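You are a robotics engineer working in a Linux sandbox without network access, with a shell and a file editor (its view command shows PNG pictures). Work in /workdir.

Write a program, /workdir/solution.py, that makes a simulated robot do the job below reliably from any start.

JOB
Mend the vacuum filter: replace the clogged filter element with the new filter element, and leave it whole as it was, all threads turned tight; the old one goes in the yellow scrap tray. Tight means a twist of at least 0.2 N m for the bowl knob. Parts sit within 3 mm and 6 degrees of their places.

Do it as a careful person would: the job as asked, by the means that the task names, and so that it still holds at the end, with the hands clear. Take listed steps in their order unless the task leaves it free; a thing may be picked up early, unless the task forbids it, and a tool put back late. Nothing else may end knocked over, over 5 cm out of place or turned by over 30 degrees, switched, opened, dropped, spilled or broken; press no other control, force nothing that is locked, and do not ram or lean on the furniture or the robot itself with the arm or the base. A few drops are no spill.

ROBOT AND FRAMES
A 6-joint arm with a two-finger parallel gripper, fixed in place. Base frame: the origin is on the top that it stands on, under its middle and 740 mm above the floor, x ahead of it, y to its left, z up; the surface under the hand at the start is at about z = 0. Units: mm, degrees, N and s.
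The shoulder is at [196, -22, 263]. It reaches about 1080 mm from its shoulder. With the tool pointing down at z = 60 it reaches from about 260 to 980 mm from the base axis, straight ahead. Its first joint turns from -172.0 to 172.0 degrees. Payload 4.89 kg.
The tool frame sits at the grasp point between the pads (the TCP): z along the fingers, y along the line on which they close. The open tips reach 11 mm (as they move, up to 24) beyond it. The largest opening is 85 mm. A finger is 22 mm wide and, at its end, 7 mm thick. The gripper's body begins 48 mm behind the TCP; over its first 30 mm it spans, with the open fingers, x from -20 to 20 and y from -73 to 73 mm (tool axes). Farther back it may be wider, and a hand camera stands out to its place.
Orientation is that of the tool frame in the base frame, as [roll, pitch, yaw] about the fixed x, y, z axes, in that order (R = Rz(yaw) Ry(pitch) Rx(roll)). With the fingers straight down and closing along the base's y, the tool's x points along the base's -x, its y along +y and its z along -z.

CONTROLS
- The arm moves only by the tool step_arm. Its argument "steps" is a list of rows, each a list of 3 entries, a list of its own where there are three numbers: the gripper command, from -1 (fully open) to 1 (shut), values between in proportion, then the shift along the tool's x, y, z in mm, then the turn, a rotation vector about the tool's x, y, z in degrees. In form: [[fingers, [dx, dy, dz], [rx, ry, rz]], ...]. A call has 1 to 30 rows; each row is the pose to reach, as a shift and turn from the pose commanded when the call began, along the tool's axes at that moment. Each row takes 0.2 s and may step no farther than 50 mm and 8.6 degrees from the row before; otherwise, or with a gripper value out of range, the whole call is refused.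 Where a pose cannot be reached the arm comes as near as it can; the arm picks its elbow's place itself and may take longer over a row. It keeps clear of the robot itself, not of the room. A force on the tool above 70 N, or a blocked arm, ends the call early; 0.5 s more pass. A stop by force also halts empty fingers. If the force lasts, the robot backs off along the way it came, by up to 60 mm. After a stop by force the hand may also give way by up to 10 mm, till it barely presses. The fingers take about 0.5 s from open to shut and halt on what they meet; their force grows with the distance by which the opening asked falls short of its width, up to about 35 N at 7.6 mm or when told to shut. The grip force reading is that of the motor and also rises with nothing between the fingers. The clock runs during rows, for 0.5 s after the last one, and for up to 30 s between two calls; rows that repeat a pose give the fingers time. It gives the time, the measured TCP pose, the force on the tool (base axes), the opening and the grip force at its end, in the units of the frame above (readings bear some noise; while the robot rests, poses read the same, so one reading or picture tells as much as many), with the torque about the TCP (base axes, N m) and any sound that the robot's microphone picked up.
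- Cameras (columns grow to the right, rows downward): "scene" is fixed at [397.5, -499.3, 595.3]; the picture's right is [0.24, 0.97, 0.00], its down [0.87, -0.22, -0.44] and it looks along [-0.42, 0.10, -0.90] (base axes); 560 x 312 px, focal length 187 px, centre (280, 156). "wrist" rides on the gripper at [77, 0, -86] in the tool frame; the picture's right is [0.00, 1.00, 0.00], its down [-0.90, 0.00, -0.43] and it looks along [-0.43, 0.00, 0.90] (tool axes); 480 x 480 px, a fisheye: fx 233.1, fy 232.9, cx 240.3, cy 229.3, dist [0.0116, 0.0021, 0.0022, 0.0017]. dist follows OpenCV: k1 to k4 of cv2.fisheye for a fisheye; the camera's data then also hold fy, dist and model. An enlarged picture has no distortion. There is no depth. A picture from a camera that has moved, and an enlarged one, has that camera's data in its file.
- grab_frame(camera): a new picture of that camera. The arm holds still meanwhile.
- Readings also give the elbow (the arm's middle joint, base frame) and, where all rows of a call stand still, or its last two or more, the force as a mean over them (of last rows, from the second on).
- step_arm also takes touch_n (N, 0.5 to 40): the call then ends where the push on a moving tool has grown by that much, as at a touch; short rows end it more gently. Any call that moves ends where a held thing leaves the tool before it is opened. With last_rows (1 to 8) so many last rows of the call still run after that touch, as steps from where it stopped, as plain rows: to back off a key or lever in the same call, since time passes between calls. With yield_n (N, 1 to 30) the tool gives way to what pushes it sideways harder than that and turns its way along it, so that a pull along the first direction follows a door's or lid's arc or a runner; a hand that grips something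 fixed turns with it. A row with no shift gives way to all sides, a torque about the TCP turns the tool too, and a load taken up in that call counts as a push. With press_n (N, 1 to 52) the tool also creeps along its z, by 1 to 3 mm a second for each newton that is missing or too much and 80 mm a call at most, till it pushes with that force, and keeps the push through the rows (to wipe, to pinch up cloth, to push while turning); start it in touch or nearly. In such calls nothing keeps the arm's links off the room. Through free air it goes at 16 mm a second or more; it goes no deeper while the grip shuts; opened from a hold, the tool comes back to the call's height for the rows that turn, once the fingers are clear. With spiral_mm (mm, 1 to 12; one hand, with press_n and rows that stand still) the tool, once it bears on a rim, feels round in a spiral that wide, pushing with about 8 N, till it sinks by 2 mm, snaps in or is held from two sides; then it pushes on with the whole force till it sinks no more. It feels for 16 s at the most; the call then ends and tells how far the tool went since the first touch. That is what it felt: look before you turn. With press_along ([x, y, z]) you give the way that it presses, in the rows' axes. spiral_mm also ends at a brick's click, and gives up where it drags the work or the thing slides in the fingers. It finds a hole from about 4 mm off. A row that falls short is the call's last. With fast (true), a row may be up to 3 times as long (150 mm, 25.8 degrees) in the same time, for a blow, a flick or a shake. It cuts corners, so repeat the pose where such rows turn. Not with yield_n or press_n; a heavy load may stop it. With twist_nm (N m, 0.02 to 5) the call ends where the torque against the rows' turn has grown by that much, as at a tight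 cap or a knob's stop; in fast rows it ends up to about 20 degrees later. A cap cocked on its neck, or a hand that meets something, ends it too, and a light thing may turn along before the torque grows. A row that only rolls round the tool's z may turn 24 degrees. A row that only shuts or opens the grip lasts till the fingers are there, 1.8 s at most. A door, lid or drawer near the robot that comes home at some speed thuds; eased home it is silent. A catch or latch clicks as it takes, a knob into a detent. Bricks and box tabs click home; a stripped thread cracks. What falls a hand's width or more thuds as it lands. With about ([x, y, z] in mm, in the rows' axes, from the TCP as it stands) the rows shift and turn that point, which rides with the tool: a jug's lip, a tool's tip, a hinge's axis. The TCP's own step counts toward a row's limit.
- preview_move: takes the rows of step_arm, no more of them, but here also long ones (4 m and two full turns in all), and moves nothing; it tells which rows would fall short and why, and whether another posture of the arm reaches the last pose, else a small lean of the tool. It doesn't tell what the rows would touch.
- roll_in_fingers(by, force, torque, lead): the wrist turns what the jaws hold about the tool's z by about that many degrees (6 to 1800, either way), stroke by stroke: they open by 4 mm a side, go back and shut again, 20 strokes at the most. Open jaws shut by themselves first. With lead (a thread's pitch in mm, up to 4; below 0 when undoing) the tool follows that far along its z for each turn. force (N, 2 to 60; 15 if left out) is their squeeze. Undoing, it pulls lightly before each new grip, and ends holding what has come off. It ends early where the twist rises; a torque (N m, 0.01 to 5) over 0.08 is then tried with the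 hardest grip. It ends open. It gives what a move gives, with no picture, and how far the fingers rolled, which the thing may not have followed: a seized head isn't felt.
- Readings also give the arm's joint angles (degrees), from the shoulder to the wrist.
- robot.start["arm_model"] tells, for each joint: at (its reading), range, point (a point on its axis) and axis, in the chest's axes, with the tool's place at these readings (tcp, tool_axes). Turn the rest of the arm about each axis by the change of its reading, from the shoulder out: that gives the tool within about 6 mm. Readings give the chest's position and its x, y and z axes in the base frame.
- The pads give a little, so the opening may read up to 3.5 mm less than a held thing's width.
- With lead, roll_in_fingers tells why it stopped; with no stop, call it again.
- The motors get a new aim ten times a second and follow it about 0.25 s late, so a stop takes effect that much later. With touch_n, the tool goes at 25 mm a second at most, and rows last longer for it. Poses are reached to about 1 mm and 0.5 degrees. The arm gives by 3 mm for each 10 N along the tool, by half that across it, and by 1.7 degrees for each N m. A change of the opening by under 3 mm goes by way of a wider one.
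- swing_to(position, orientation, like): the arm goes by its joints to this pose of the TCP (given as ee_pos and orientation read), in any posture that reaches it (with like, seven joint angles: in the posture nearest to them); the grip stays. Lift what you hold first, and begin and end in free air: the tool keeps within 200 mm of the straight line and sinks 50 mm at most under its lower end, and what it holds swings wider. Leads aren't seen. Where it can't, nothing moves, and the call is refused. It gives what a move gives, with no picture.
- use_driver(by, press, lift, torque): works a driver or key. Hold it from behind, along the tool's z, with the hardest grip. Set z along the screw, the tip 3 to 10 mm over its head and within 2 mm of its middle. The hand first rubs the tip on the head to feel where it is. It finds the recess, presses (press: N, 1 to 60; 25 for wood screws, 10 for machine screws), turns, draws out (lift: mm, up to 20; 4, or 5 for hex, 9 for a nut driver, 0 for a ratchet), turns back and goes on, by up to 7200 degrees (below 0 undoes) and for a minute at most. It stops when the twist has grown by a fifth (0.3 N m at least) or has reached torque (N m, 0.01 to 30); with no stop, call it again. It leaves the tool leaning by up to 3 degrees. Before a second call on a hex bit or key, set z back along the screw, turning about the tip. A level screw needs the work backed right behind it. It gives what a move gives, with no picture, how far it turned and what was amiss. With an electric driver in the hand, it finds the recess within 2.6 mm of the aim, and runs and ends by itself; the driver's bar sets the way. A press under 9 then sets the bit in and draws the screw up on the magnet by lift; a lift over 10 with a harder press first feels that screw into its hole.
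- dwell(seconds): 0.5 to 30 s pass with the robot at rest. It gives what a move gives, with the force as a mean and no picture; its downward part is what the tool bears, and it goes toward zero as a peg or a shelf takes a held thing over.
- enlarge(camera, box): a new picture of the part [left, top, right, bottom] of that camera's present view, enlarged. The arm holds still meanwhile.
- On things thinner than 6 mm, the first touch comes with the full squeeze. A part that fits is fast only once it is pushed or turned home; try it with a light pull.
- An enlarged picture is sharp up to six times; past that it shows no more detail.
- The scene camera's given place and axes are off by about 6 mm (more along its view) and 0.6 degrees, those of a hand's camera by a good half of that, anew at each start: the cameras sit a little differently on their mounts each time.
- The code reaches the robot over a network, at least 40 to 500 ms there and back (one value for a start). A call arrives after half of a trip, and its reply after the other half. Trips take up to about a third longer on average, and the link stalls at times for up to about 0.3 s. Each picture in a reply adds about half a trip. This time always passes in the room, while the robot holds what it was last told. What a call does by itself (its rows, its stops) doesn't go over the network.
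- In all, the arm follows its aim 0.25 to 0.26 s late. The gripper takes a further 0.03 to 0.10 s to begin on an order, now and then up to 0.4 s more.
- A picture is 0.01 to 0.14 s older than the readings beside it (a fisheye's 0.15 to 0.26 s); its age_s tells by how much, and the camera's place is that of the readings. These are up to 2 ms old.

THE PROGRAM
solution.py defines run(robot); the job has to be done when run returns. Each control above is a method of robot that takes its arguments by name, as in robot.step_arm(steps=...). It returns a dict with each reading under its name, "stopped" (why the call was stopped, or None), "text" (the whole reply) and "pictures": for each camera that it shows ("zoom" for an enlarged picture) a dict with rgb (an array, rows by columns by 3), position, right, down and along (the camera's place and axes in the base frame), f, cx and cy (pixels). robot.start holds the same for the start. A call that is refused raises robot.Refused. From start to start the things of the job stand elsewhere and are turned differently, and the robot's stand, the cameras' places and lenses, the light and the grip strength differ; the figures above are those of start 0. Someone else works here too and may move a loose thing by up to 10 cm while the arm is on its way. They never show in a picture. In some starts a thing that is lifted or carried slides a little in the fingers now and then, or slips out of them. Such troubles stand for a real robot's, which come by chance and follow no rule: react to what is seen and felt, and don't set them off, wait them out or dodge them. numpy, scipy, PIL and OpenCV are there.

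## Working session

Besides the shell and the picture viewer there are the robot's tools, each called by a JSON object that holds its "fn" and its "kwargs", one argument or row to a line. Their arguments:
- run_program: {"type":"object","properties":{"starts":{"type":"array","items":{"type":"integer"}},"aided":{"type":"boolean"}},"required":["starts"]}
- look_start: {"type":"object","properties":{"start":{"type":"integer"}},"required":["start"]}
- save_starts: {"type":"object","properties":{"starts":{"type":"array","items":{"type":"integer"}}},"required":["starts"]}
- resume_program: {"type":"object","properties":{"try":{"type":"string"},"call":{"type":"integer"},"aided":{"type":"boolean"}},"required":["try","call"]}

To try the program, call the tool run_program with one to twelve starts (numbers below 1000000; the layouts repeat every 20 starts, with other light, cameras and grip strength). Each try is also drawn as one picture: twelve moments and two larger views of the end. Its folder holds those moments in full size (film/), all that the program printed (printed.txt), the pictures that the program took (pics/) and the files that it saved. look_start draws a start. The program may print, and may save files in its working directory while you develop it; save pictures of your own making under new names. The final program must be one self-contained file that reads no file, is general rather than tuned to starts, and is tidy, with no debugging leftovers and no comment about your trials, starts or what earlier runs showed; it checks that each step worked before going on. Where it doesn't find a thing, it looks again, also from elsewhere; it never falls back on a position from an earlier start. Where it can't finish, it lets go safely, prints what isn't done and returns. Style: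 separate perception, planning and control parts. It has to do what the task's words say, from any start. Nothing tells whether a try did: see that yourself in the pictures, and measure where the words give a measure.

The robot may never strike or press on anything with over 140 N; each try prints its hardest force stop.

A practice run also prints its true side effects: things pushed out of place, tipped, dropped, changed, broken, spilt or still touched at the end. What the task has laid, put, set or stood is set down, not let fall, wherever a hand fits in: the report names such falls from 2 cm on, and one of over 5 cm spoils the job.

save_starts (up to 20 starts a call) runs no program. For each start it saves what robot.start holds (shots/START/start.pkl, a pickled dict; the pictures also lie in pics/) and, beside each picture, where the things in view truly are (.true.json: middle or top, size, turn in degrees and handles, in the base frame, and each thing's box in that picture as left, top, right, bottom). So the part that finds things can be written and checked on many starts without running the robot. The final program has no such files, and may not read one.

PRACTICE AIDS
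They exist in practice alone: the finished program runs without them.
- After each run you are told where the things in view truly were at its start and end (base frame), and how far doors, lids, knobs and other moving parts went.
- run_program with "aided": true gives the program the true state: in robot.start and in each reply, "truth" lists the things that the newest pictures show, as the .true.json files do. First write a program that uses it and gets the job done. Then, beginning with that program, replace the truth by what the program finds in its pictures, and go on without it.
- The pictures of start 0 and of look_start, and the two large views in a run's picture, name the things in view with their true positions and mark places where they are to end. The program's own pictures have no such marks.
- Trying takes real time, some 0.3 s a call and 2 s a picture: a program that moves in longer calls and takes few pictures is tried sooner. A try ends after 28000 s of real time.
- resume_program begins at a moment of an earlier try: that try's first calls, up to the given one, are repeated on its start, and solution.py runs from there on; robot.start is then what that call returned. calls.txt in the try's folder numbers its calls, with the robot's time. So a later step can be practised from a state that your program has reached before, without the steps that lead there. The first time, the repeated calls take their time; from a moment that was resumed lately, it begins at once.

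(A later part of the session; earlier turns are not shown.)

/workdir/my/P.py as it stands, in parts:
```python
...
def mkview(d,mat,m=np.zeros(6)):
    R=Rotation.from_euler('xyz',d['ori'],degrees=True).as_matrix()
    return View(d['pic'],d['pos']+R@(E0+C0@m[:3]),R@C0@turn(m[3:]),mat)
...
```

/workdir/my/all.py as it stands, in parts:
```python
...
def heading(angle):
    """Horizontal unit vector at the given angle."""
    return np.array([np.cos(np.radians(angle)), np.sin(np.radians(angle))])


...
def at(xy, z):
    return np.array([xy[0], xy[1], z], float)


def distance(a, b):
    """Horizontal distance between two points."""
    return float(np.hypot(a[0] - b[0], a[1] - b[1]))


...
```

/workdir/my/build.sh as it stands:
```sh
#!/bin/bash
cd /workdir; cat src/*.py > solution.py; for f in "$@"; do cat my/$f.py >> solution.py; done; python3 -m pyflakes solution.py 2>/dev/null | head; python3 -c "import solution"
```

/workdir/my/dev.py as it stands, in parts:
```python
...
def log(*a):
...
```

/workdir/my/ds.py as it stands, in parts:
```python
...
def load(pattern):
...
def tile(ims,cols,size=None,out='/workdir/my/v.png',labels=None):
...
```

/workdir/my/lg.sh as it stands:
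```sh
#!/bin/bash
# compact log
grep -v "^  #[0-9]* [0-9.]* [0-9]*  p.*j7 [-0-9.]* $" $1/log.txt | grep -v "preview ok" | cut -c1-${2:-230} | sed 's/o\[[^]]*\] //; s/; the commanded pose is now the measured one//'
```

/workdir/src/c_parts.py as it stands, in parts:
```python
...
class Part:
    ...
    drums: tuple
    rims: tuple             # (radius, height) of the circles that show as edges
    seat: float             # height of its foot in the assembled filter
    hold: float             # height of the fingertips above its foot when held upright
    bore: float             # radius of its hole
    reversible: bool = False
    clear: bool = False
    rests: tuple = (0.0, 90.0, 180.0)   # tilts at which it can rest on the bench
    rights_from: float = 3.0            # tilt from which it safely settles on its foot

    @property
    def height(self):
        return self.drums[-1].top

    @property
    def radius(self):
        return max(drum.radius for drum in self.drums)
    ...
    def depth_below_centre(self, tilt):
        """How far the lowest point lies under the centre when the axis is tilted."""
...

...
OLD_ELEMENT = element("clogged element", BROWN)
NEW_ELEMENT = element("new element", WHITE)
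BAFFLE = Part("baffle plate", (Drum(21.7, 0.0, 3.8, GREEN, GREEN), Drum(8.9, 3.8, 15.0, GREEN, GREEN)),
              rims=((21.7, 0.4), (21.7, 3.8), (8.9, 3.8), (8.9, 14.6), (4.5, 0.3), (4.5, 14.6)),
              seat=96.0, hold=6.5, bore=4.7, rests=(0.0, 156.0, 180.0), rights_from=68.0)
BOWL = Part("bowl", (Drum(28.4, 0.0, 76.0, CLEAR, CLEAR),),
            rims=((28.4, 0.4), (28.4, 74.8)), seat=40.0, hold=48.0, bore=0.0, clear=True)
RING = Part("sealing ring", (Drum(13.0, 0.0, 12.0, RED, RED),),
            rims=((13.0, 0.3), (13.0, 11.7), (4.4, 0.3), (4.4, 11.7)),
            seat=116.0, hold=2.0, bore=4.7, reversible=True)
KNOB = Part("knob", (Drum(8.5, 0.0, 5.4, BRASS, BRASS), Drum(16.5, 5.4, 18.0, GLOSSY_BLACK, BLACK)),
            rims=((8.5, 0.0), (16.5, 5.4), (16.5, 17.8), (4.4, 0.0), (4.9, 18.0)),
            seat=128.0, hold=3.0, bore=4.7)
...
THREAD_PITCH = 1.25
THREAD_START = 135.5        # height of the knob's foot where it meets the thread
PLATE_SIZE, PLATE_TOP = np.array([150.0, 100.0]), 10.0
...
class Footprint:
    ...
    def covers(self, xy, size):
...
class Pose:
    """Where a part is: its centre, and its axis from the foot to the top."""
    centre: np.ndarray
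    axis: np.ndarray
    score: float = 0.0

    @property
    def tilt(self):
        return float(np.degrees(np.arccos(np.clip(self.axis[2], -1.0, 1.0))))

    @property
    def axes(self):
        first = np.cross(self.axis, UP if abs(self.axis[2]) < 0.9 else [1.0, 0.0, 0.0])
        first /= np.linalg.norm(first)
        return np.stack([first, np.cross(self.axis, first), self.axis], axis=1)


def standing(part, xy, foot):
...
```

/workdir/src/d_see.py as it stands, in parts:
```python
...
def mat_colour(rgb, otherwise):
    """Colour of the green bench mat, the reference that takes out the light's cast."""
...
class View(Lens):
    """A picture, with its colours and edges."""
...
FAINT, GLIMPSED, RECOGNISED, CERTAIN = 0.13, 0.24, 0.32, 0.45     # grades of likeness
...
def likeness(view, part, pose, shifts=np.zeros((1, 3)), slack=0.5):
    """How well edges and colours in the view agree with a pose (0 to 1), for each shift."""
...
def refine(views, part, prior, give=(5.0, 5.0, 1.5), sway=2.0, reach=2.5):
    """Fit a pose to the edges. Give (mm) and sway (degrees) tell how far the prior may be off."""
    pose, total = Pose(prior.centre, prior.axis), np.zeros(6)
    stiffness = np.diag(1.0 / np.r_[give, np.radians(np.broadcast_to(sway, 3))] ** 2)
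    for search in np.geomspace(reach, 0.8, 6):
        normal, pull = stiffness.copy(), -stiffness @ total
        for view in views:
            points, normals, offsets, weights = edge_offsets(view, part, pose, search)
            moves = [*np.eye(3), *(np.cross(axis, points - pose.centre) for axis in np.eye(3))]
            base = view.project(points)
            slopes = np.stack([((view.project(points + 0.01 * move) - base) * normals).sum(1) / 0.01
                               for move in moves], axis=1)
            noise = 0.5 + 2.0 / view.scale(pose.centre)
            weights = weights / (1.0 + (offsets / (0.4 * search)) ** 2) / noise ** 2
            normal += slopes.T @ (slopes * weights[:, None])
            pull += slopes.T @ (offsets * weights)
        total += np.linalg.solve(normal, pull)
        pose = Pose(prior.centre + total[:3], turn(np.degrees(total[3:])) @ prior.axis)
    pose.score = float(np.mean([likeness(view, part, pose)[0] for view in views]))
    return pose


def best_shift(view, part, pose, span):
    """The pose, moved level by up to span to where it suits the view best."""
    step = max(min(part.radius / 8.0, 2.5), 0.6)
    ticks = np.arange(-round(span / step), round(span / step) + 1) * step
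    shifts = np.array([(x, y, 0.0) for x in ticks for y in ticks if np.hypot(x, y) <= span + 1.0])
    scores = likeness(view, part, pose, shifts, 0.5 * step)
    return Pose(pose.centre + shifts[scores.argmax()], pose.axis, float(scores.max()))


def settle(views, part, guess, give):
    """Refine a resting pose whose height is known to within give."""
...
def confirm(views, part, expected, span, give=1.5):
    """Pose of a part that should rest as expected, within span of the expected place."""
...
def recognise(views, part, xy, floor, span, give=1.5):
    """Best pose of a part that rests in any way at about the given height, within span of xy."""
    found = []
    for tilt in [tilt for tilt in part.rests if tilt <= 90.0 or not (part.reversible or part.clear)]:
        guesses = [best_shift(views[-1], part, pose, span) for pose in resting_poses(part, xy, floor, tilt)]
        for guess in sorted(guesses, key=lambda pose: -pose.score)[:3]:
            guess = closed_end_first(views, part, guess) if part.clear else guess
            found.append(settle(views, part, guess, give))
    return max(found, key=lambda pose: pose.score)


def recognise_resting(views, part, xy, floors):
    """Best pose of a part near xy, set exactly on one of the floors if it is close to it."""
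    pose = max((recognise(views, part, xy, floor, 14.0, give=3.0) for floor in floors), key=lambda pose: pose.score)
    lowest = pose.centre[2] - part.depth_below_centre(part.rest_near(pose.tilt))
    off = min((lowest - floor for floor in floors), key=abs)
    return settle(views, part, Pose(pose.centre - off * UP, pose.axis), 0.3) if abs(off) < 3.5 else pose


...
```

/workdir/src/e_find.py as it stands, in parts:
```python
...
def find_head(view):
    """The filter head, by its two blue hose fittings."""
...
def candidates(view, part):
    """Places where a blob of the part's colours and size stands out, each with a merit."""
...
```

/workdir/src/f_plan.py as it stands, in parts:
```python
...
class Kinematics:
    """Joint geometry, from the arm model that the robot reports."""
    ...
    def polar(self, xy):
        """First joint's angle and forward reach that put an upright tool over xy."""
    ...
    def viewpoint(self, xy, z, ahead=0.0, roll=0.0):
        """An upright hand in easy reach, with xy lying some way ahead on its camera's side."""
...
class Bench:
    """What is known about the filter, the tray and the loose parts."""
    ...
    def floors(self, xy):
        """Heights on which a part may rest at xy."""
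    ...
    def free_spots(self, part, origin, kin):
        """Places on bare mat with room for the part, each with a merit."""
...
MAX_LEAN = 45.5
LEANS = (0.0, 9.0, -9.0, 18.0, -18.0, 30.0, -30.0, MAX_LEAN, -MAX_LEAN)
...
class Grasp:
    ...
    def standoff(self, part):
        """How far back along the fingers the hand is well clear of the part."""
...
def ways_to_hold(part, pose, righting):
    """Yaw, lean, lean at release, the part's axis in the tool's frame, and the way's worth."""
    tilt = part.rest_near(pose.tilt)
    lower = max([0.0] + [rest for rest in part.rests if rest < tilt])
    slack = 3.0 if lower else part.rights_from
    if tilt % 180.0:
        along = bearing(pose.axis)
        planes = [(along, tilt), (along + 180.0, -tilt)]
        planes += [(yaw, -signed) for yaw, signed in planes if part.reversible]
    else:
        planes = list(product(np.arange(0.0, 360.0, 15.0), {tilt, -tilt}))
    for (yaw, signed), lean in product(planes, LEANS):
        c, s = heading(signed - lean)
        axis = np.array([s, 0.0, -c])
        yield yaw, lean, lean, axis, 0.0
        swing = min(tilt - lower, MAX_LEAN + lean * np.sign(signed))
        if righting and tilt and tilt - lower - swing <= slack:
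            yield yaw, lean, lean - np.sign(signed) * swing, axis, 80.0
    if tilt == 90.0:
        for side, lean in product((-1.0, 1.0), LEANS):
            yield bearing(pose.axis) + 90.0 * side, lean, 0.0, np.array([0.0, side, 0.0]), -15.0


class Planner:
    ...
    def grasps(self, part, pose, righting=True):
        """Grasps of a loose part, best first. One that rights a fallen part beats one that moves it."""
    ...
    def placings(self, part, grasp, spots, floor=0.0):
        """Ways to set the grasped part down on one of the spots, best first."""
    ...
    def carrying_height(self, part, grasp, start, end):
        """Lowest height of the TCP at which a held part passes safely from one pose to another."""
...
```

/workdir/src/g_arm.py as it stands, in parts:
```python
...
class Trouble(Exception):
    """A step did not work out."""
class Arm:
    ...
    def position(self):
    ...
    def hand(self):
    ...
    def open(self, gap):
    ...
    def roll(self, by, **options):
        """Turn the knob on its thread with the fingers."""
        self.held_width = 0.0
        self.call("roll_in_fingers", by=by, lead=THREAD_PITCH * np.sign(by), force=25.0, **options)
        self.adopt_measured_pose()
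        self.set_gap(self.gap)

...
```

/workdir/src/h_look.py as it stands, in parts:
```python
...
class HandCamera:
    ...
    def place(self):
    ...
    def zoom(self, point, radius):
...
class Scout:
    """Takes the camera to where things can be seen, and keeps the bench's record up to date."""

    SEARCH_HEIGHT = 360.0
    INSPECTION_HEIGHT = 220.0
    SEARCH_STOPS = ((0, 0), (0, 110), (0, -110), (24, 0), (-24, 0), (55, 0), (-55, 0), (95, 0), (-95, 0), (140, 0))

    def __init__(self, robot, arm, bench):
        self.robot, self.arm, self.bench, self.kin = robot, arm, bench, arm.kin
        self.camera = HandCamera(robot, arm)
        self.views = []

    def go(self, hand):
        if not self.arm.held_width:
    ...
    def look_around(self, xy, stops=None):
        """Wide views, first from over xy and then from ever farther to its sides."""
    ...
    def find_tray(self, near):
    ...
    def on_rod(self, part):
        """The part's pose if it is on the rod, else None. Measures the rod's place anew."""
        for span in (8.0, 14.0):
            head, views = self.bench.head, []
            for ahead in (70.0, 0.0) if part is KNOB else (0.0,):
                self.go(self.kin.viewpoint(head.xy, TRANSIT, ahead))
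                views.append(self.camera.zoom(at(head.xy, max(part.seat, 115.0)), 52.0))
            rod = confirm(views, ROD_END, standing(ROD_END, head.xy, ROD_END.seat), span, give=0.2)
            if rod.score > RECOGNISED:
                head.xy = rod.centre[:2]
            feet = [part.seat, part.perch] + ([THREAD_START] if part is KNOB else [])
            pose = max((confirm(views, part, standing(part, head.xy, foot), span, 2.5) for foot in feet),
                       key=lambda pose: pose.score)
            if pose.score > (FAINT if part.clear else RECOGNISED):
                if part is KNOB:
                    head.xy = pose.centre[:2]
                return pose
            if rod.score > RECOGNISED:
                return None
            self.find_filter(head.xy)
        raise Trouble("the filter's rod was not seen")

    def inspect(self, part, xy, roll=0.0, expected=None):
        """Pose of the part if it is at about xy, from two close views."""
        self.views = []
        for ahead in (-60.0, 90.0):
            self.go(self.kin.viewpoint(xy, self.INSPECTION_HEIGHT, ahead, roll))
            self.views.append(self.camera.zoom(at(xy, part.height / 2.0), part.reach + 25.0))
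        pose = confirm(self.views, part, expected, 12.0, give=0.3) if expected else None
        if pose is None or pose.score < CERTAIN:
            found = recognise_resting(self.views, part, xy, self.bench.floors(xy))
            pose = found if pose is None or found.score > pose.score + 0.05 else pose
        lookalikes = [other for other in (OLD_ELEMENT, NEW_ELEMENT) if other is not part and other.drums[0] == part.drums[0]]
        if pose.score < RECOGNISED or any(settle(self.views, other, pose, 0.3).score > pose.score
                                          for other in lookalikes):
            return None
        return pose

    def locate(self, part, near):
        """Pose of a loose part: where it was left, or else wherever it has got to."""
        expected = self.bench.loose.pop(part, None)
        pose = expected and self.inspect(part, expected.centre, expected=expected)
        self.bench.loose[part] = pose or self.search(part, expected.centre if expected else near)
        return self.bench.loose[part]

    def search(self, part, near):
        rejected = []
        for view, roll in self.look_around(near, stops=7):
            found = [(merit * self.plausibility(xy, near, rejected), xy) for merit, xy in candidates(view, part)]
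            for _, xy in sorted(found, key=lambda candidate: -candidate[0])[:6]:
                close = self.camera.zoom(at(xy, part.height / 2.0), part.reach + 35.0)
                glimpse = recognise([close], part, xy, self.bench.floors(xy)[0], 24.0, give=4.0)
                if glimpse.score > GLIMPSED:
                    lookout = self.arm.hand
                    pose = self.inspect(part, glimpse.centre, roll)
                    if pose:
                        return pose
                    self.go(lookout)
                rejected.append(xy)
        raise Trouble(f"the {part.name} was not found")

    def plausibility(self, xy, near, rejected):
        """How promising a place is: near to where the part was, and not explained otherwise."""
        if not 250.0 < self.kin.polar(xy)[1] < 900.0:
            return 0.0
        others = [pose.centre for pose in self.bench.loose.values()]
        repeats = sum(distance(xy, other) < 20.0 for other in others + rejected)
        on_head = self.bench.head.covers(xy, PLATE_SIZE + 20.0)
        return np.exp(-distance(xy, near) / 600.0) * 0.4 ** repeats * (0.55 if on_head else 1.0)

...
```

```bash
cd /workdir/my; cat > t.py <<'E'
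from P import *
import pickle
d=load('011_start0/d*survey2.pkl')[0]; v=mkview(d,mat_colour(d['pic']['rgb'],None))
kin=Kinematics(pickle.load(open('/workdir/shots/0/start.pkl','rb'))); b=Bench(); b.head=find_head(v); b.tray=find_tray(v); b.overview=v
b.loose[NEW_ELEMENT]=standing(NEW_ELEMENT,[355,-425],0); pl=Planner(kin,b)
def sh(g): return f"H{g.hand.position.round()} y{g.hand.yaw:.0f} l{g.hand.lean:.0f} held{g.held.centre} w{g.width:.0f}/{g.opening:.0f} rl{g.release_lean:.0f} {g.direct} m{g.merit:.0f}"
for part in (KNOB,RING,BOWL,BAFFLE,OLD_ELEMENT):
  for tilt in part.rests:
    if tilt==180 and part.reversible: continue
    c,s=heading(tilt); pose=Pose(at([110,-440],part.depth_below_centre(tilt)),at(s*heading(70),c))
    t=time.time(); G=pl.grasps(part,pose); t1=time.time()
    S=b.free_spots(part,pose.centre,kin); L=pl.placings(part,G[0],S); h=pl.carrying_height(part,G[0],G[0].hand,L[0].hand)
    print(part.name,tilt,len(G),sh(G[0]),'|',len(L),L[0].hand.position.round(),L[0].hand.yaw,'t',round(L[0].pose.tilt),'m',round(L[0].merit),'h',round(h),'so',round(G[0].standoff(part)),round(t1-t,1),round(time.time()-t1,1))
E
python3 t.py
```

```text
knob 0.0 314 H[ 110. -440.   26.] y135 l0 held[ 0.    0.   16.89] w33/55 rl0 True m96 | 397 [ 132. -420.   26.] 157.5 t 0 m 66 h 61 so 35 0.7 1.1
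knob 90.0 44 H[ 116. -424.   26.] y70 l46 held[-5.  0. 19.] w33/55 rl-44 False m98 | 302 [ 118. -573.   26.] 112.5 t 0 m 48 h 61 so 42 0.2 1.1
knob 180.0 680 H[ 110. -451.   27.] y90 l-46 held[-5.  0. 20.] w33/55 rl44 False m99 | 205 [ 132. -582.   27.] 90.0 t 90 m 67 h 62 so 37 1.6 1.5
sealing ring 0.0 314 H[ 110. -440.   25.] y75 l0 held[ 0.    0.   19.45] w26/48 rl0 True m97 | 398 [ 132. -420.   25.] 157.5 t 0 m 67 h 60 so 30 0.7 1.2
sealing ring 90.0 60 H[ 110. -440.   29.] y70 l0 held[ 0.  0. 16.] w26/48 rl0 False m37 | 398 [ 132. -600.   29.] 90.0 t 90 m 83 h 64 so 40 0.2 2.4
bowl 0.0 336 H[ 110. -440.   67.] y60 l0 held[ 0.    0.   29.33] w57/79 rl0 True m98 | 306 [ 132. -600.   67.] 90.0 t 0 m 62 h 102 so 48 0.8 0.9
bowl 90.0 44 H[ 112. -435.   33.] y70 l46 held[0. 0. 7.] w57/79 rl-44 False m96 | 277 [ 134. -605.   43.] 112.5 t 0 m 46 h 78 so 79 0.2 0.9
bowl 180.0 730 H[ 110. -445.   43.] y90 l-46 held[0. 0. 7.] w57/79 rl44 False m99 | 189 [ 132. -595.   33.] 90.0 t 90 m 67 h 78 so 79 1.6 1.7
baffle plate 0.0 316 H[ 110. -440.   30.] y60 l0 held[ 0.    0.   22.85] w18/40 rl0 True m97 | 408 [ 132. -420.   30.] 157.5 t 0 m 65 h 65 so 28 1.0 1.0
baffle plate 156.0 20 H[ 112. -433.   29.] y70 l46 held[ 8.  0. 18.] w43/65 rl-46 False m97 | 328 [ 121. -581.   30.] 112.5 t 65 m 46 h 65 so 47 0.1 1.1
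baffle plate 180.0 1142 H[ 112. -442.   28.] y135 l0 held[ 3.  0. 20.] w43/65 rl24 False m117 | 365 [ 114. -559.   30.] 90.0 t 156 m 74 h 65 so 29 2.5 3.0
clogged element 0.0 322 H[ 110. -440.   63.] y60 l0 held[ 0.    0.   35.06] w40/62 rl0 True m98 | 413 [ 132. -420.   63.] 135.0 t 0 m 66 h 98 so 35 0.9 1.2
clogged element 90.0 64 H[ 113. -433.   29.] y70 l46 held[ 1.  0. 12.] w40/62 rl-44 False m97 | 358 [ 117. -572.   36.] 112.5 t 0 m 47 h 71 so 64 0.2 1.1
```

```bash
cd /workdir; python3 - <<'E'
p='/workdir/src/f_plan.py'; s=open(p).read()
old=s[s.index("        swing = min(tilt - lower"):s.index("    if tilt == 90.0:\n        for side")]
s=s.replace(old,'''        for release_lean in {lean - np.sign(signed) * (tilt - lower), *LEANS} if righting and tilt else ():
            short = (signed - lean + release_lean) * np.sign(signed) - lower
            if abs(release_lean) <= MAX_LEAN and -0.1 < short <= slack:
                yield yaw, lean, release_lean, axis, 80.0 - 0.6 * short if len(part.rests) else 0
''').replace(" if len(part.rests) else 0","")
s=s.replace("80.0 - 0.6 * short","90.0 - 0.6 * min(short, 30.0) - 0.1 * short")
open(p,'w').write(s)
p='/workdir/src/c_parts.py'; s=open(p).read()
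s=s.replace("rights_from: float = 3.0 ","rights_from: float = 15.0").replace("seat=116.0, hold=2.0, bore=4.7, reversible=True)","seat=116.0, hold=2.0, bore=4.7, reversible=True, rights_from=35.0)")
open(p,'w').write(s)
E
cd my; python3 t.py | cut -c1-150; ./build.sh dev
```

```text
knob 0.0 314 H[ 110. -440.   26.] y135 l0 held[ 0.    0.   16.89] w33/55 rl0 True m96 | 397 [ 132. -420.   26.] 157.5 t 0 m 66 h 61 so 35 0.8 1.2
knob 90.0 48 H[ 116. -424.   26.] y70 l46 held[-5.  0. 19.] w33/55 rl-44 False m108 | 302 [ 118. -573.   26.] 112.5 t 0 m 48 h 61 so 42 0.3 1.0
knob 180.0 680 H[ 110. -451.   27.] y90 l-46 held[-5.  0. 20.] w33/55 rl44 False m109 | 205 [ 132. -582.   27.] 90.0 t 90 m 67 h 62 so 37 1.8 1.7
sealing ring 0.0 314 H[ 110. -440.   25.] y75 l0 held[ 0.    0.   19.45] w26/48 rl0 True m97 | 398 [ 132. -420.   25.] 157.5 t 0 m 67 h 60 so 30 0.6 1
sealing ring 90.0 80 H[ 115. -427.   28.] y70 l30 held[-5.  0. 20.] w26/48 rl-46 False m105 | 301 [ 118. -574.   27.] 112.5 t 14 m 48 h 63 so 38 0.3 1
bowl 0.0 336 H[ 110. -440.   67.] y60 l0 held[ 0.    0.   29.33] w57/79 rl0 True m98 | 306 [ 132. -600.   67.] 90.0 t 0 m 62 h 102 so 48 0.7 0.9
bowl 90.0 48 H[ 112. -435.   33.] y70 l46 held[0. 0. 7.] w57/79 rl-44 False m106 | 277 [ 134. -605.   43.] 112.5 t 0 m 46 h 78 so 79 0.3 0.8
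bowl 180.0 730 H[ 110. -445.   43.] y90 l-46 held[0. 0. 7.] w57/79 rl44 False m109 | 189 [ 132. -595.   33.] 90.0 t 90 m 67 h 78 so 79 1.5 1.7
baffle plate 0.0 316 H[ 110. -440.   30.] y60 l0 held[ 0.    0.   22.85] w18/40 rl0 True m97 | 408 [ 132. -420.   30.] 157.5 t 0 m 65 h 65 so 28 0.6 1
baffle plate 156.0 20 H[ 112. -433.   29.] y70 l46 held[ 8.  0. 18.] w43/65 rl-46 False m82 | 328 [ 121. -581.   30.] 112.5 t 65 m 46 h 65 so 47 0.1 1
baffle plate 180.0 1292 H[ 112. -442.   28.] y135 l0 held[ 3.  0. 20.] w43/65 rl24 False m127 | 365 [ 114. -559.   30.] 90.0 t 156 m 74 h 65 so 29 2.8
clogged element 0.0 322 H[ 110. -440.   63.] y60 l0 held[ 0.    0.   35.06] w40/62 rl0 True m98 | 413 [ 132. -420.   63.] 135.0 t 0 m 66 h 98 so 35 0.
clogged element 90.0 72 H[ 113. -433.   29.] y70 l46 held[ 1.  0. 12.] w40/62 rl-44 False m107 | 358 [ 117. -572.   36.] 112.5 t 0 m 47 h 71 so 64 0.2
```

{"fn": "run_program", "kwargs": {
  "starts": [0,2],
  "aided": true
}}

```text
start 0: the program ran to its end; ended at 705 s after 223 calls; force stops 0; side effects: none; picture: runs/016_start0/film.png
truly, at the start (base frame, mm): filter head middle [234.0, -453.0, 72.0], turned -100.0 degrees; new filter element middle [359.0, -425.0, 28.0], turned -82.0 degrees; baffle plate middle [234.0, -453.0, 104.0], turned -100.0 degrees; filter bowl middle [234.0, -453.0, 78.0], turned -100.0 degrees; bowl knob middle [234.0, -453.0, 137.0], turned -100.0 degrees; clogged filter element middle [234.0, -453.0, 68.0], turned -100.0 degrees; yellow scrap tray top [277.0, -712.0, 4.0], turned -115.0 degrees; scrap tray middle [277.0, -712.0, 18.0], turned -115.0 degrees
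truly, at the end (base frame, mm): filter head middle [235.0, -451.0, 72.0], turned -101.0 degrees; new filter element middle [235.0, -451.0, 68.0], turned -94.0 degrees; baffle plate middle [234.0, -452.0, 104.0], turned -100.0 degrees; filter bowl middle [235.0, -451.0, 78.0], turned -140.0 degrees; sealing ring middle [235.0, -452.0, 122.0], turned -109.0 degrees; bowl knob middle [235.0, -451.0, 137.0], turned -147.0 degrees; clogged filter element middle [276.0, -714.0, 32.0], turned -105.0 degrees; yellow scrap tray top [277.0, -712.0, 4.0], turned -115.0 degrees; scrap tray middle [277.0, -712.0, 18.0], turned -115.0 degrees; filter leaflet middle [540.0, -586.0, 133.0], turned -98.0 degrees; filter parts tray middle [279.0, -189.0, 10.0], turned -69.0 degrees
The filter has its new element, the knob is tight, and the old element is in the scrap tray.

start 2: the program ran to its end; ended at 490 s after 202 calls; force stops 0; side effects: none; picture: runs/016_start2/film.png
truly, at the start (base frame, mm): filter head middle [436.0, -278.0, 72.0], turned -75.0 degrees; new filter element middle [367.0, -43.0, 34.0], turned -67.0 degrees; baffle plate middle [436.0, -278.0, 104.0], turned -75.0 degrees; filter bowl middle [436.0, -278.0, 78.0], turned -75.0 degrees; bowl knob middle [436.0, -278.0, 137.0], turned -75.0 degrees; clogged filter element middle [436.0, -278.0, 68.0], turned -75.0 degrees; yellow scrap tray top [676.0, -329.0, 4.0], turned -61.0 degrees
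truly, at the end (base frame, mm): filter head middle [436.0, -278.0, 72.0], turned -76.0 degrees; new filter element middle [367.0, -43.0, 34.0], turned -67.0 degrees; baffle plate middle [491.0, -114.0, 8.0], turned -68.0 degrees; filter bowl middle [529.0, -420.0, 38.0], turned -68.0 degrees; sealing ring middle [312.0, -295.0, 6.0], turned -45.0 degrees; bowl knob middle [546.0, -220.0, 9.0], turned -38.0 degrees; clogged filter element middle [677.0, -329.0, 32.0], turned -67.0 degrees; yellow scrap tray top [676.0, -329.0, 4.0], turned -61.0 degrees; filter parts tray middle [317.0, -16.0, 10.0], turned -53.0 degrees; filter leaflet middle [713.0, -5.0, 133.0], turned -39.0 degrees
Stopped because the new element is no longer where it was. Not done: fit the new element; fit the baffle plate; fit the bowl; fit the sealing ring; fit and tighten the knob.
```

```bash
cd /workdir; my/lg.sh runs/016_start0 170 | grep -v "^  #.*TOUCH" | sed 's/ F\[[^]]*\] Tz[-0-9.]*//' ; echo; my/lg.sh runs/016_start2 200 | grep "new el" | head -14
```

```text
>> survey
<<< find_filter -> None  headerr[ 3.5 -0.4]
   mount [-5.2 -0.7 -4.5 -0.1  0.1 -0.1] [ 234.2 -453.1] 1.2236931222527563
<<< calibrate -> None  headerr[ 0.2 -0.1]
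<<< take_overview -> None 
   rec 1 new element [ 363. -426.] 0.0 P[ 356.5 -424.7   31.4] t0 s0.61
   rec 2 new element [ 356.5 -424.7   31.4] 0.0 P[ 357.8 -424.5   28.8] t0 s0.65
   rec 2 new element [ 356.5 -424.7   31.4] 6.0 P[ 357.8 -424.5   28.9] t0 s0.64
<<<< inspect new element -> P[ 357.8 -424.6   28.3] t0 s0.64 err[-1.2  0.4  0.3] true tilt 0
<<< search new element -> P[ 357.8 -424.6   28.3] t0 s0.64 err[-1.2  0.4  0.3] true tilt 0
>> take_off knob
<<< take_overview -> None 
<<< on_rod knob -> P[ 234.2 -453.4  136. ] t0 s0.66 err[ 0.2 -0.4 -1. ] true tilt 0 headerr[ 0.2 -0.4]
<<< choose_spot knob -> L(H[ 348.  -528.    25.9] y90 l0 t0 m65) 
  #31 52.7 5 {'touch_n': 5.0} p[234.0, -452.6, 153.8] gap55.2 j7 0.1 
<<< close_on knob -> None held [-0.7  0.  17.3] gap 32.7
  #33 118.5 roll_in_fingers {'by': -1800.0, 'lead': np.float64(-1.25), 'force': 25.0, 'torque': 1.0} p[234.4, -452.4, 158.4]
  #34 193.2 roll_in_fingers {'by': -1800.0, 'lead': np.float64(-1.25), 'force': 25.0} p[233.7, -452.0, 161.8] gap48
  #35 237.1 roll_in_fingers {'by': -1800.0, 'lead': np.float64(-1.25), 'force': 25.0} p[232.9, -451.9, 168.8] gap32.8 j7 -1
<<< unscrew -> None 
<<< set_down -> None 
<<< inspect knob -> P[ 348.  -526.1    9.2] t0 s0.66 err[-1.   0.9  0.2] true tilt 0
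<<< choose_grasp knob -> G(H[ 348.  -526.1   26.1] y105 l0 held[ 0.   0.  16.9] w33/55 rl0 direct m98) 
>> take_off sealing ring
<<< take_overview -> None 
<<< on_rod sealing ring -> P[ 234.3 -452.6  120.9] t0 s0.69 err[ 0.3 -0.6 -1.1] true tilt 0 headerr[-0.1 -0.1]
<<< choose_spot sealing ring -> L(H[ 132.  -582.    25.5] y90 l0 t0 m63) 
  #55 269.6 4 {'touch_n': 5.0} p[234.2, -453.0, 141.2] gap48.3 j7 0.5 
<<< close_on sealing ring -> None held [ 1.  -0.  19.1] gap 25.0
<<< set_down -> None 
<<< inspect sealing ring -> P[ 131.8 -582.5    6.1] t0 s0.90 err[-1.2  1.5  0.1] true tilt 0
<<< choose_grasp sealing ring -> G(H[ 131.8 -582.5   25.6] y90 l0 held[ 0.   0.  19.5] w26/48 rl0 direct m99) 
>> take_off bowl
<<< take_overview -> None 
<<< on_rod bowl -> P[ 234.  -452.4   76.4] t0 s0.34 err[-0.  -0.4 -1.6] true tilt 0 headerr[-0.  -0.3]
<<< choose_spot bowl -> L(H[ 402.  -330.    67.3] y112 l0 t0 m54) 
  #75 300.9 8 {'touch_n': 5.0} p[233.8, -453.1, 107.2] gap79.4 j7 -0.4 
<<< close_on bowl -> None held [ 0.9  0.  29.6] gap 56.3
<<< set_down -> None 
<<< inspect bowl -> P[ 401.1 -330.9   37.6] t1 s0.48 err[ 0.1 -0.9 -0.4] true tilt 0
<<< choose_grasp bowl -> G(H[ 401.1 -330.9   66.9] y120 l0 held[ 0.   0.  29.3] w57/79 rl0 direct m99) 
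>> take_off baffle plate
<<< take_overview -> None 
<<< on_rod baffle plate -> P[ 234.2 -452.2  102.3] t0 s0.56 err[ 0.2 -0.2 -1.7] true tilt 0 headerr[0.1 0.1]
<<< choose_spot baffle plate -> L(H[ 132.  -420.    30.4] y158 l0 t0 m58) 
  #95 332.8 4 {'touch_n': 5.0} p[233.2, -452.9, 126.9] gap39.9 j7 0.1 
<<< close_on baffle plate -> None held [ 1.   0.  23.5] gap 17.4
<<< set_down -> None 
<<< inspect baffle plate -> P[ 130.7 -420.3    7.3] t0 s0.72 err[-0.3  0.7 -0.7] true tilt 0
<<< choose_grasp baffle plate -> G(H[ 130.7 -420.3   30.2] y150 l0 held[ 0.   0.  22.9] w18/40 rl0 direct m96) 
>> scrap
<<< find_tray -> None 
<<< on_rod clogged element -> P[ 233.8 -451.    69.9] t1 s0.58 err[-0.2  1.   1.9] true tilt 0 headerr[-0.1  0.3]
  #115 366.8 5 {'touch_n': 5.0} p[233.8, -452.2, 103.1] gap62.8 j7 -0.1 
<<< close_on clogged element -> None held [ 0.5  0.  35.3] gap 38.9
<<< set_down -> None 
<<< find_tray -> None 
<<< inspect clogged element -> P[ 275.  -713.7   32. ] t0 s0.73 err[-1.   0.3 -0. ] true tilt 0
>> fit new element
<<< inspect new element -> P[ 358.1 -425.1   28.2] t1 s0.64 err[-0.9 -0.1  0.2] true tilt 0
<<< choose_grasp new element -> G(H[ 358.1 -425.1   63.3] y105 l0 held[ 0.   0.  35.1] w40/62 rl0 direct m98) 
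<<< recheck new element -> P[ 358.4 -425.    28.2] t0 s0.65 err[-0.6 -0.   0.2] true tilt 0
  #137 401.8 5 {'touch_n': 5.0} p[359.6, -425.4, 63.6] gap62.2 j7 5.3 
<<< close_on new element -> None held [ 0.6 -0.  35.4] gap 40.1
<<< seat -> None foot 40.2
<<< on_rod new element -> P[ 234.  -450.9   70.2] t1 s0.52 err[-1.   1.1  2.2] true tilt 0 headerr[-0.1  0. ]
>> fit baffle plate
<<< inspect baffle plate -> P[ 130.5 -420.6    7.2] t0 s0.74 err[-0.5  0.4 -0.8] true tilt 0
<<< choose_grasp baffle plate -> G(H[ 130.5 -420.6   30.1] y150 l0 held[ 0.   0.  22.9] w18/40 rl0 direct m96) 
<<< recheck baffle plate -> P[ 130.7 -420.6    7.5] t0 s0.71 err[-0.3  0.4 -0.5] true tilt 0
  #155 435.6 4 {'touch_n': 5.0} p[130.7, -420.4, 31.3] gap39.3 j7 -68.8 
<<< close_on baffle plate -> None held [-0.  -0.  23.9] gap 17.6
  #160 447.3 4 {'touch_n': 6.0} p[234.2, -451.5, 129.1] gap17.6 j7 0.0 
<<< seat -> None foot 97.7
<<< on_rod baffle plate -> P[ 233.6 -452.6  102.7] t0 s0.53 err[-0.4 -0.6 -1.3] true tilt 0 headerr[ 0.1 -0.2]
>> fit bowl
<<< inspect bowl -> P[ 400.6 -331.1   37.2] t1 s0.47 err[-0.4 -1.1 -0.8] true tilt 0
<<< choose_grasp bowl -> G(H[ 400.6 -331.1   66.6] y150 l0 held[ 0.   0.  29.3] w57/79 rl0 direct m97) 
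<<< recheck bowl -> P[ 401.  -331.2   37.1] t1 s0.51 err[-0.  -1.2 -0.9] true tilt 0
  #173 465.8 8 {'touch_n': 5.0} p[401.3, -331.9, 67.2] gap79.4 j7 -30.7 
<<< close_on bowl -> None held [ 0.8  0.  30.3] gap 56.5
  #178 481.0 4 {'touch_n': 6.0} p[234.4, -452.4, 108.5] gap56.5 j7 0.1 
<<< seat -> None foot 40.2
<<< on_rod bowl -> P[ 231.3 -447.    79.5] t1 s0.28 err[-2.7  5.   1.5] true tilt 0 headerr[ 0.  -0.3]
>> fit sealing ring
<<< inspect sealing ring -> P[ 132.  -582.7    6.3] t0 s0.90 err[-1.   1.3  0.3] true tilt 0
<<< choose_grasp sealing ring -> G(H[ 132.  -582.7   25.7] y90 l0 held[ 0.   0.  19.5] w26/48 rl0 direct m99) 
<<< recheck sealing ring -> P[ 132.2 -582.8    6.5] t0 s0.88 err[-0.8  1.2  0.5] true tilt 0
  #191 498.4 4 {'touch_n': 5.0} p[131.4, -582.5, 25.0] gap48.3 j7 -6.5 
<<< close_on sealing ring -> None held [-0.3  0.  18.5] gap 23.9
<<< seat -> None foot 116.6
<<< on_rod sealing ring -> P[ 234.  -453.3  121. ] t0 s0.70 err[ 0.  -0.3 -1. ] true tilt 0 headerr[-0.2 -0.3]
>> fit knob
<<< inspect knob -> P[ 348.2 -526.2    9.1] t0 s0.67 err[-0.8  0.8  0.1] true tilt 0
<<< choose_grasp knob -> G(H[ 348.2 -526.2   26. ] y105 l0 held[ 0.   0.  16.9] w33/55 rl0 direct m98) 
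<<< recheck knob -> P[ 348.6 -526.6    9.4] t1 s0.63 err[-0.4  0.4  0.4] true tilt 0
  #209 525.8 5 {'touch_n': 5.0} p[348.6, -527.1, 26.8] gap55.2 j7 0.8 
<<< close_on knob -> None held [ 0.6  0.  17.6] gap 34.1
<<< seat -> None foot 135.3
  #214 599.3 roll_in_fingers {'by': 1800.0, 'lead': np.float64(1.25), 'force': 25.0, 'torque': 0.4} p[234.0, -451.5, 158.5]
  #215 661.1 roll_in_fingers {'by': 1800.0, 'lead': np.float64(1.25), 'force': 25.0, 'torque': 0.4} p[234.1, -451.1, 155.6]
  #216 696.1 roll_in_fingers {'by': 1800.0, 'lead': np.float64(1.25), 'force': 25.0, 'torque': 0.4} p[234.9, -451.1, 153.8]
<<< tighten -> None 
<<< on_rod knob -> P[ 234.6 -451.4  136.6] t0 s0.64 err[-0.4 -0.4 -0.4] true tilt 0 headerr[-0.4 -0.4]
END 705.2 real 544

   rec 1 new element [ 312. -141.] 0.0 P[ 317.4 -131.8   20. ] t90 s0.32
   rec 2 new element [ 317.4 -131.8   20. ] 0.0 P[ 314.8 -130.5   10.2] t91 s0.32
   rec 2 new element [ 317.4 -131.8   20. ] 6.0 P[ 315.9 -129.6   22. ] t91 s0.28
<<<< inspect new element -> P[ 314.8 -130.5   10.2] t91 s0.32 err[-52.2 -87.5 -23.8] true tilt 0
<<< search new element -> P[ 314.8 -130.5   10.2] t91 s0.32 err[-52.2 -87.5 -23.8] true tilt 0
>> fit new element
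   rec 2 new element [ 314.8 -130.5   10.2] 0.0 P[ 315.6 -129.7   21. ] t91 s0.27
   rec 2 new element [ 314.8 -130.5   10.2] 6.0 P[ 319.3 -126.5   23.4] t91 s0.25
<<< inspect new element -> P[ 314.4 -130.8   10.1] t93 s0.33 err[-52.6 -87.8 -23.9] true tilt 0
<<< choose_grasp new element -> G(H[ 320.7 -126.    19.2] y217 l-46 held[-1.  0. 12.] w40/62 rl44 shift m102) 
<<< choose_spot new element -> L(H[ 405.5 -141.6   35.9] y68 l44 t0 m34) 
>>> shift new element G(H[ 320.7 -126.    19.2] y217 l-46 held[-1.  0. 12.] w40/62 rl44 shift m102) L(H[ 405.5 -141.6   35.9] y68 l44 t0 m34)
!! 395.6 recheck Trouble('the new element is no longer where it was') 
>> fit new element
```

```bash
cd /workdir/my; cat >> P.py <<'E'
def V(d): return View(d['pic'],*d['place'],d['mat'])
def show(pattern,cols=4,size=380,n=16,skip=0):
    D=load(pattern)[skip:skip+n]; tile([d['pic']['rgb'] for d in D],cols,size,labels=[d['file'].split('/')[-1][:-4] for d in D])
E
python3 -c "
from P import *
show('016_start2/d0[01]*.pkl',5,300,10,2)"; ls ../runs/016_start2 | head -14 | tr '\n' ' '
```

```text
calls.txt d002_find_filter.pkl d004_calibrate.pkl d006_calibrate.pkl d008_calibrate.pkl d010_calibrate.pkl d012_calibrate.pkl d014_take_overview.pkl d016_search_new.pkl d017_search_new.pkl d019_inspect_new.pkl d021_inspect_new.pkl d023_take_overview.pkl d025_on_rod_knob.pkl 
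```

View /workdir/my/v.png

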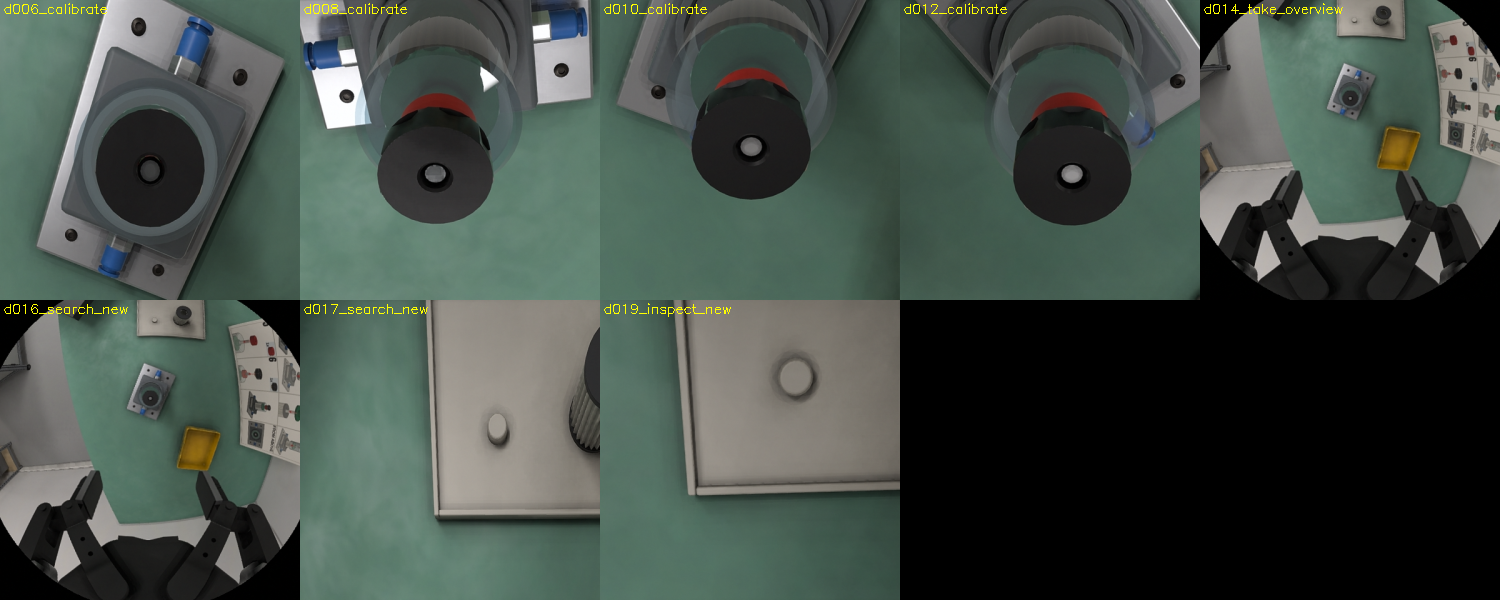

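```bash
cd /workdir; python3 - <<'E'
p='/workdir/src/c_parts.py'; s=open(p).read()
s=s.replace('''    """Where a part is: its centre, and its axis from the foot to the top."""
    centre: np.ndarray
    axis: np.ndarray
    score: float = 0.0
''','''    """Where a part is: its centre, and its axis from the foot to the top."""
    centre: np.ndarray
    axis: np.ndarray
    score: float = 0.0      # how well it suits the views that it was measured in
    views: tuple = ()
''')
open(p,'w').write(s)
p='/workdir/src/d_see.py'; s=open(p).read()
s=s.replace('''    pose.score = float(np.mean([likeness(view, part, pose)[0] for view in views]))
    return pose
''','''    return Pose(pose.centre, pose.axis, float(np.mean([likeness(view, part, pose)[0] for view in views])), tuple(views))
''')
s=s.replace('''def best_shift(''','''def best_of(poses):
    return max(poses, key=lambda pose: pose.score)


def best_shift(''')
s=s.replace("    return max(found, key=lambda pose: pose.score)","    return best_of(found)")
s=s.replace("max((recognise(views, part, xy, floor, 14.0, give=3.0) for floor in floors), key=lambda pose: pose.score)","best_of(recognise(views, part, xy, floor, 14.0, give=3.0) for floor in floors)")
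open(p,'w').write(s)
p='/workdir/src/h_look.py'; s=open(p).read()
s=s.replace("SEARCH_HEIGHT = 360.0","SEARCH_HEIGHT = 390.0").replace("        self.views = []\n\n    def go","        self.doubted = None\n\n    def go")
s=s.replace('''            feet = [part.seat, part.perch] + ([THREAD_START] if part is KNOB else [])
            pose = max((confirm(views, part, standing(part, head.xy, foot), span, 2.5) for foot in feet),
                       key=lambda pose: pose.score)
''','''            feet = [part.seat, part.perch] + ([THREAD_START] if part is KNOB else [])
            play = 1.5 if rod.score > RECOGNISED and part is not KNOB else span
            pose = best_of(confirm(views, part, standing(part, head.xy, foot), play, 2.5) for foot in feet)
''')
i=s.index("    def inspect("); j=s.index("    def plausibility")
s=s[:i]+'''    def inspect(self, part, xy, roll=0.0, expected=None):
        """The pose near xy that best suits two close views; its score tells if the part is there."""
        views = []
        for ahead in (-60.0, 90.0):
            self.go(self.kin.viewpoint(xy, self.INSPECTION_HEIGHT, ahead, roll))
            views.append(self.camera.zoom(at(xy, part.height / 2.0), part.reach + 25.0))
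        pose = confirm(views, part, expected, 12.0, give=0.3) if expected else None
        if pose is None or pose.score < CERTAIN:
            found = recognise_resting(views, part, xy, self.bench.floors(xy))
            pose = found if pose is None or found.score > pose.score + 0.05 else pose
        twin = {OLD_ELEMENT: NEW_ELEMENT, NEW_ELEMENT: OLD_ELEMENT}.get(part)
        if twin and settle(views, twin, pose, 0.3).score > pose.score:
            pose.score = 0.0
        return pose

    def locate(self, part, near):
        """Pose of a loose part: where it was left, or else wherever it has got to."""
        pose = self.bench.loose.pop(part, None)
        if pose:
            near = pose.centre
            pose = self.inspect(part, near, expected=pose)
        if pose is None or pose.score < (RECOGNISED if part.clear else CERTAIN):
            pose = self.search(part, near)
        self.bench.loose[part] = pose
        return pose

    def search(self, part, near):
        """Look for a part from more and more places; a weak match counts only after many."""
        tried, found = [], []
        for stop, (view, roll) in enumerate(self.look_around(near, stops=7)):
            places = [(merit * self.plausibility(xy, near, tried), xy) for merit, xy in candidates(view, part)]
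            glimpses = []
            for _, xy in sorted(places, key=lambda place: -place[0])[:8]:
                close = self.camera.zoom(at(xy, part.height / 2.0), part.reach + 35.0)
                glimpses.append(recognise([close], part, xy, self.bench.floors(xy)[0], 24.0, give=4.0))
                tried.append(xy)
                if glimpses[-1].score > CERTAIN and not self.is_taken(glimpses[-1].centre):
                    break
            for glimpse in sorted(glimpses, key=lambda pose: -pose.score)[:3]:
                if glimpse.score > GLIMPSED:
                    found.append(self.inspect(part, glimpse.centre, roll))
                    if found[-1].score > CERTAIN:
                        return found[-1]
            if found and best_of(found).score > max(CERTAIN - 0.05 * (stop + part.clear), RECOGNISED):
                return best_of(found)
        raise Trouble(f"the {part.name} was not found")

    def is_taken(self, xy):
        return any(distance(xy, pose.centre) < 22.0 for pose in self.bench.loose.values())

'''+s[j:]
i=s.index("    def plausibility")
s=s[:i]+'''    def plausibility(self, xy, near, tried):
        """How promising a place is: near to where the part was, and not explained otherwise."""
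        if not 250.0 < self.kin.polar(xy)[1] < 900.0:
            return 0.0
        doubts = self.is_taken(xy) + sum(distance(xy, other) < 20.0 for other in tried)
        on_head = self.bench.head.covers(xy, PLATE_SIZE + 20.0)
        return np.exp(-distance(xy, near) / 600.0) * 0.4 ** doubts * (0.55 if on_head else 1.0)

    def recheck(self, part, pose):
        """A last look from close by; the part may have been moved since it was located."""
        view = self.camera.zoom(pose.centre, part.reach + 15.0)
        seen = confirm([view], part, pose, 8.0, give=0.3)
        if seen.score > GLIMPSED and distance(seen.centre, pose.centre) < 4.0:
            return settle([*pose.views, view], part, Pose(at(seen.centre, pose.centre[2]), pose.axis), 0.3)
        doubted, self.doubted = self.doubted, pose.centre
        if doubted is not None and distance(doubted, pose.centre) < 3.0:
            return pose
        raise Trouble(f"the {part.name} is no longer where it was")
'''
open(p,'w').write(s)
p='/workdir/src/g_arm.py'; s=open(p).read()
s=s.replace("lead=THREAD_PITCH * np.sign(by)","lead=THREAD_PITCH if by > 0 else -THREAD_PITCH")
open(p,'w').write(s)
E
cat > my/sum.py <<'E'
import sys,glob,re,collections,numpy as np
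for d in sorted(sum((glob.glob('/workdir/runs/'+a+'_start*') for a in sys.argv[1:]),[]),key=lambda d:(d.split('/')[-1][:3],int(d.split('start')[1]))):
    try: L=open(d+'/log.txt').read().split('\n')
    except Exception: print(d,'no log'); continue
    sc=collections.defaultdict(list)
    for l in L:
        m=re.match(r'<+ (on_rod|inspect|recheck) (\w+).*? s([\d.]+)',l)
        if m: sc[m[1][:3]+'_'+m[2][:4]].append(float(m[3]))
    print(d.split('/')[-1],'spirals',sum('spiral_mm' in l for l in L),'shifts',sum(l.startswith('>>> shift') for l in L),'searches',sum(' search ' in l and l.startswith('<') for l in L),'low',{k:min(v) for k,v in sc.items() if min(v)<.5},[l for l in L if l.startswith('END')])
    for i,l in enumerate(L):
        if l.startswith('!!') or 'heard' in l or 'REFUSED' in l or 'SABOTAGE' in l: print('     ',i,re.sub(r'o\[[^]]*\] | F\[[^]]*\] Tz[-0-9.]*|; the commanded pose is now the measured one','',l)[:170])
E
my/build.sh dev
```

```text
(no output)
```

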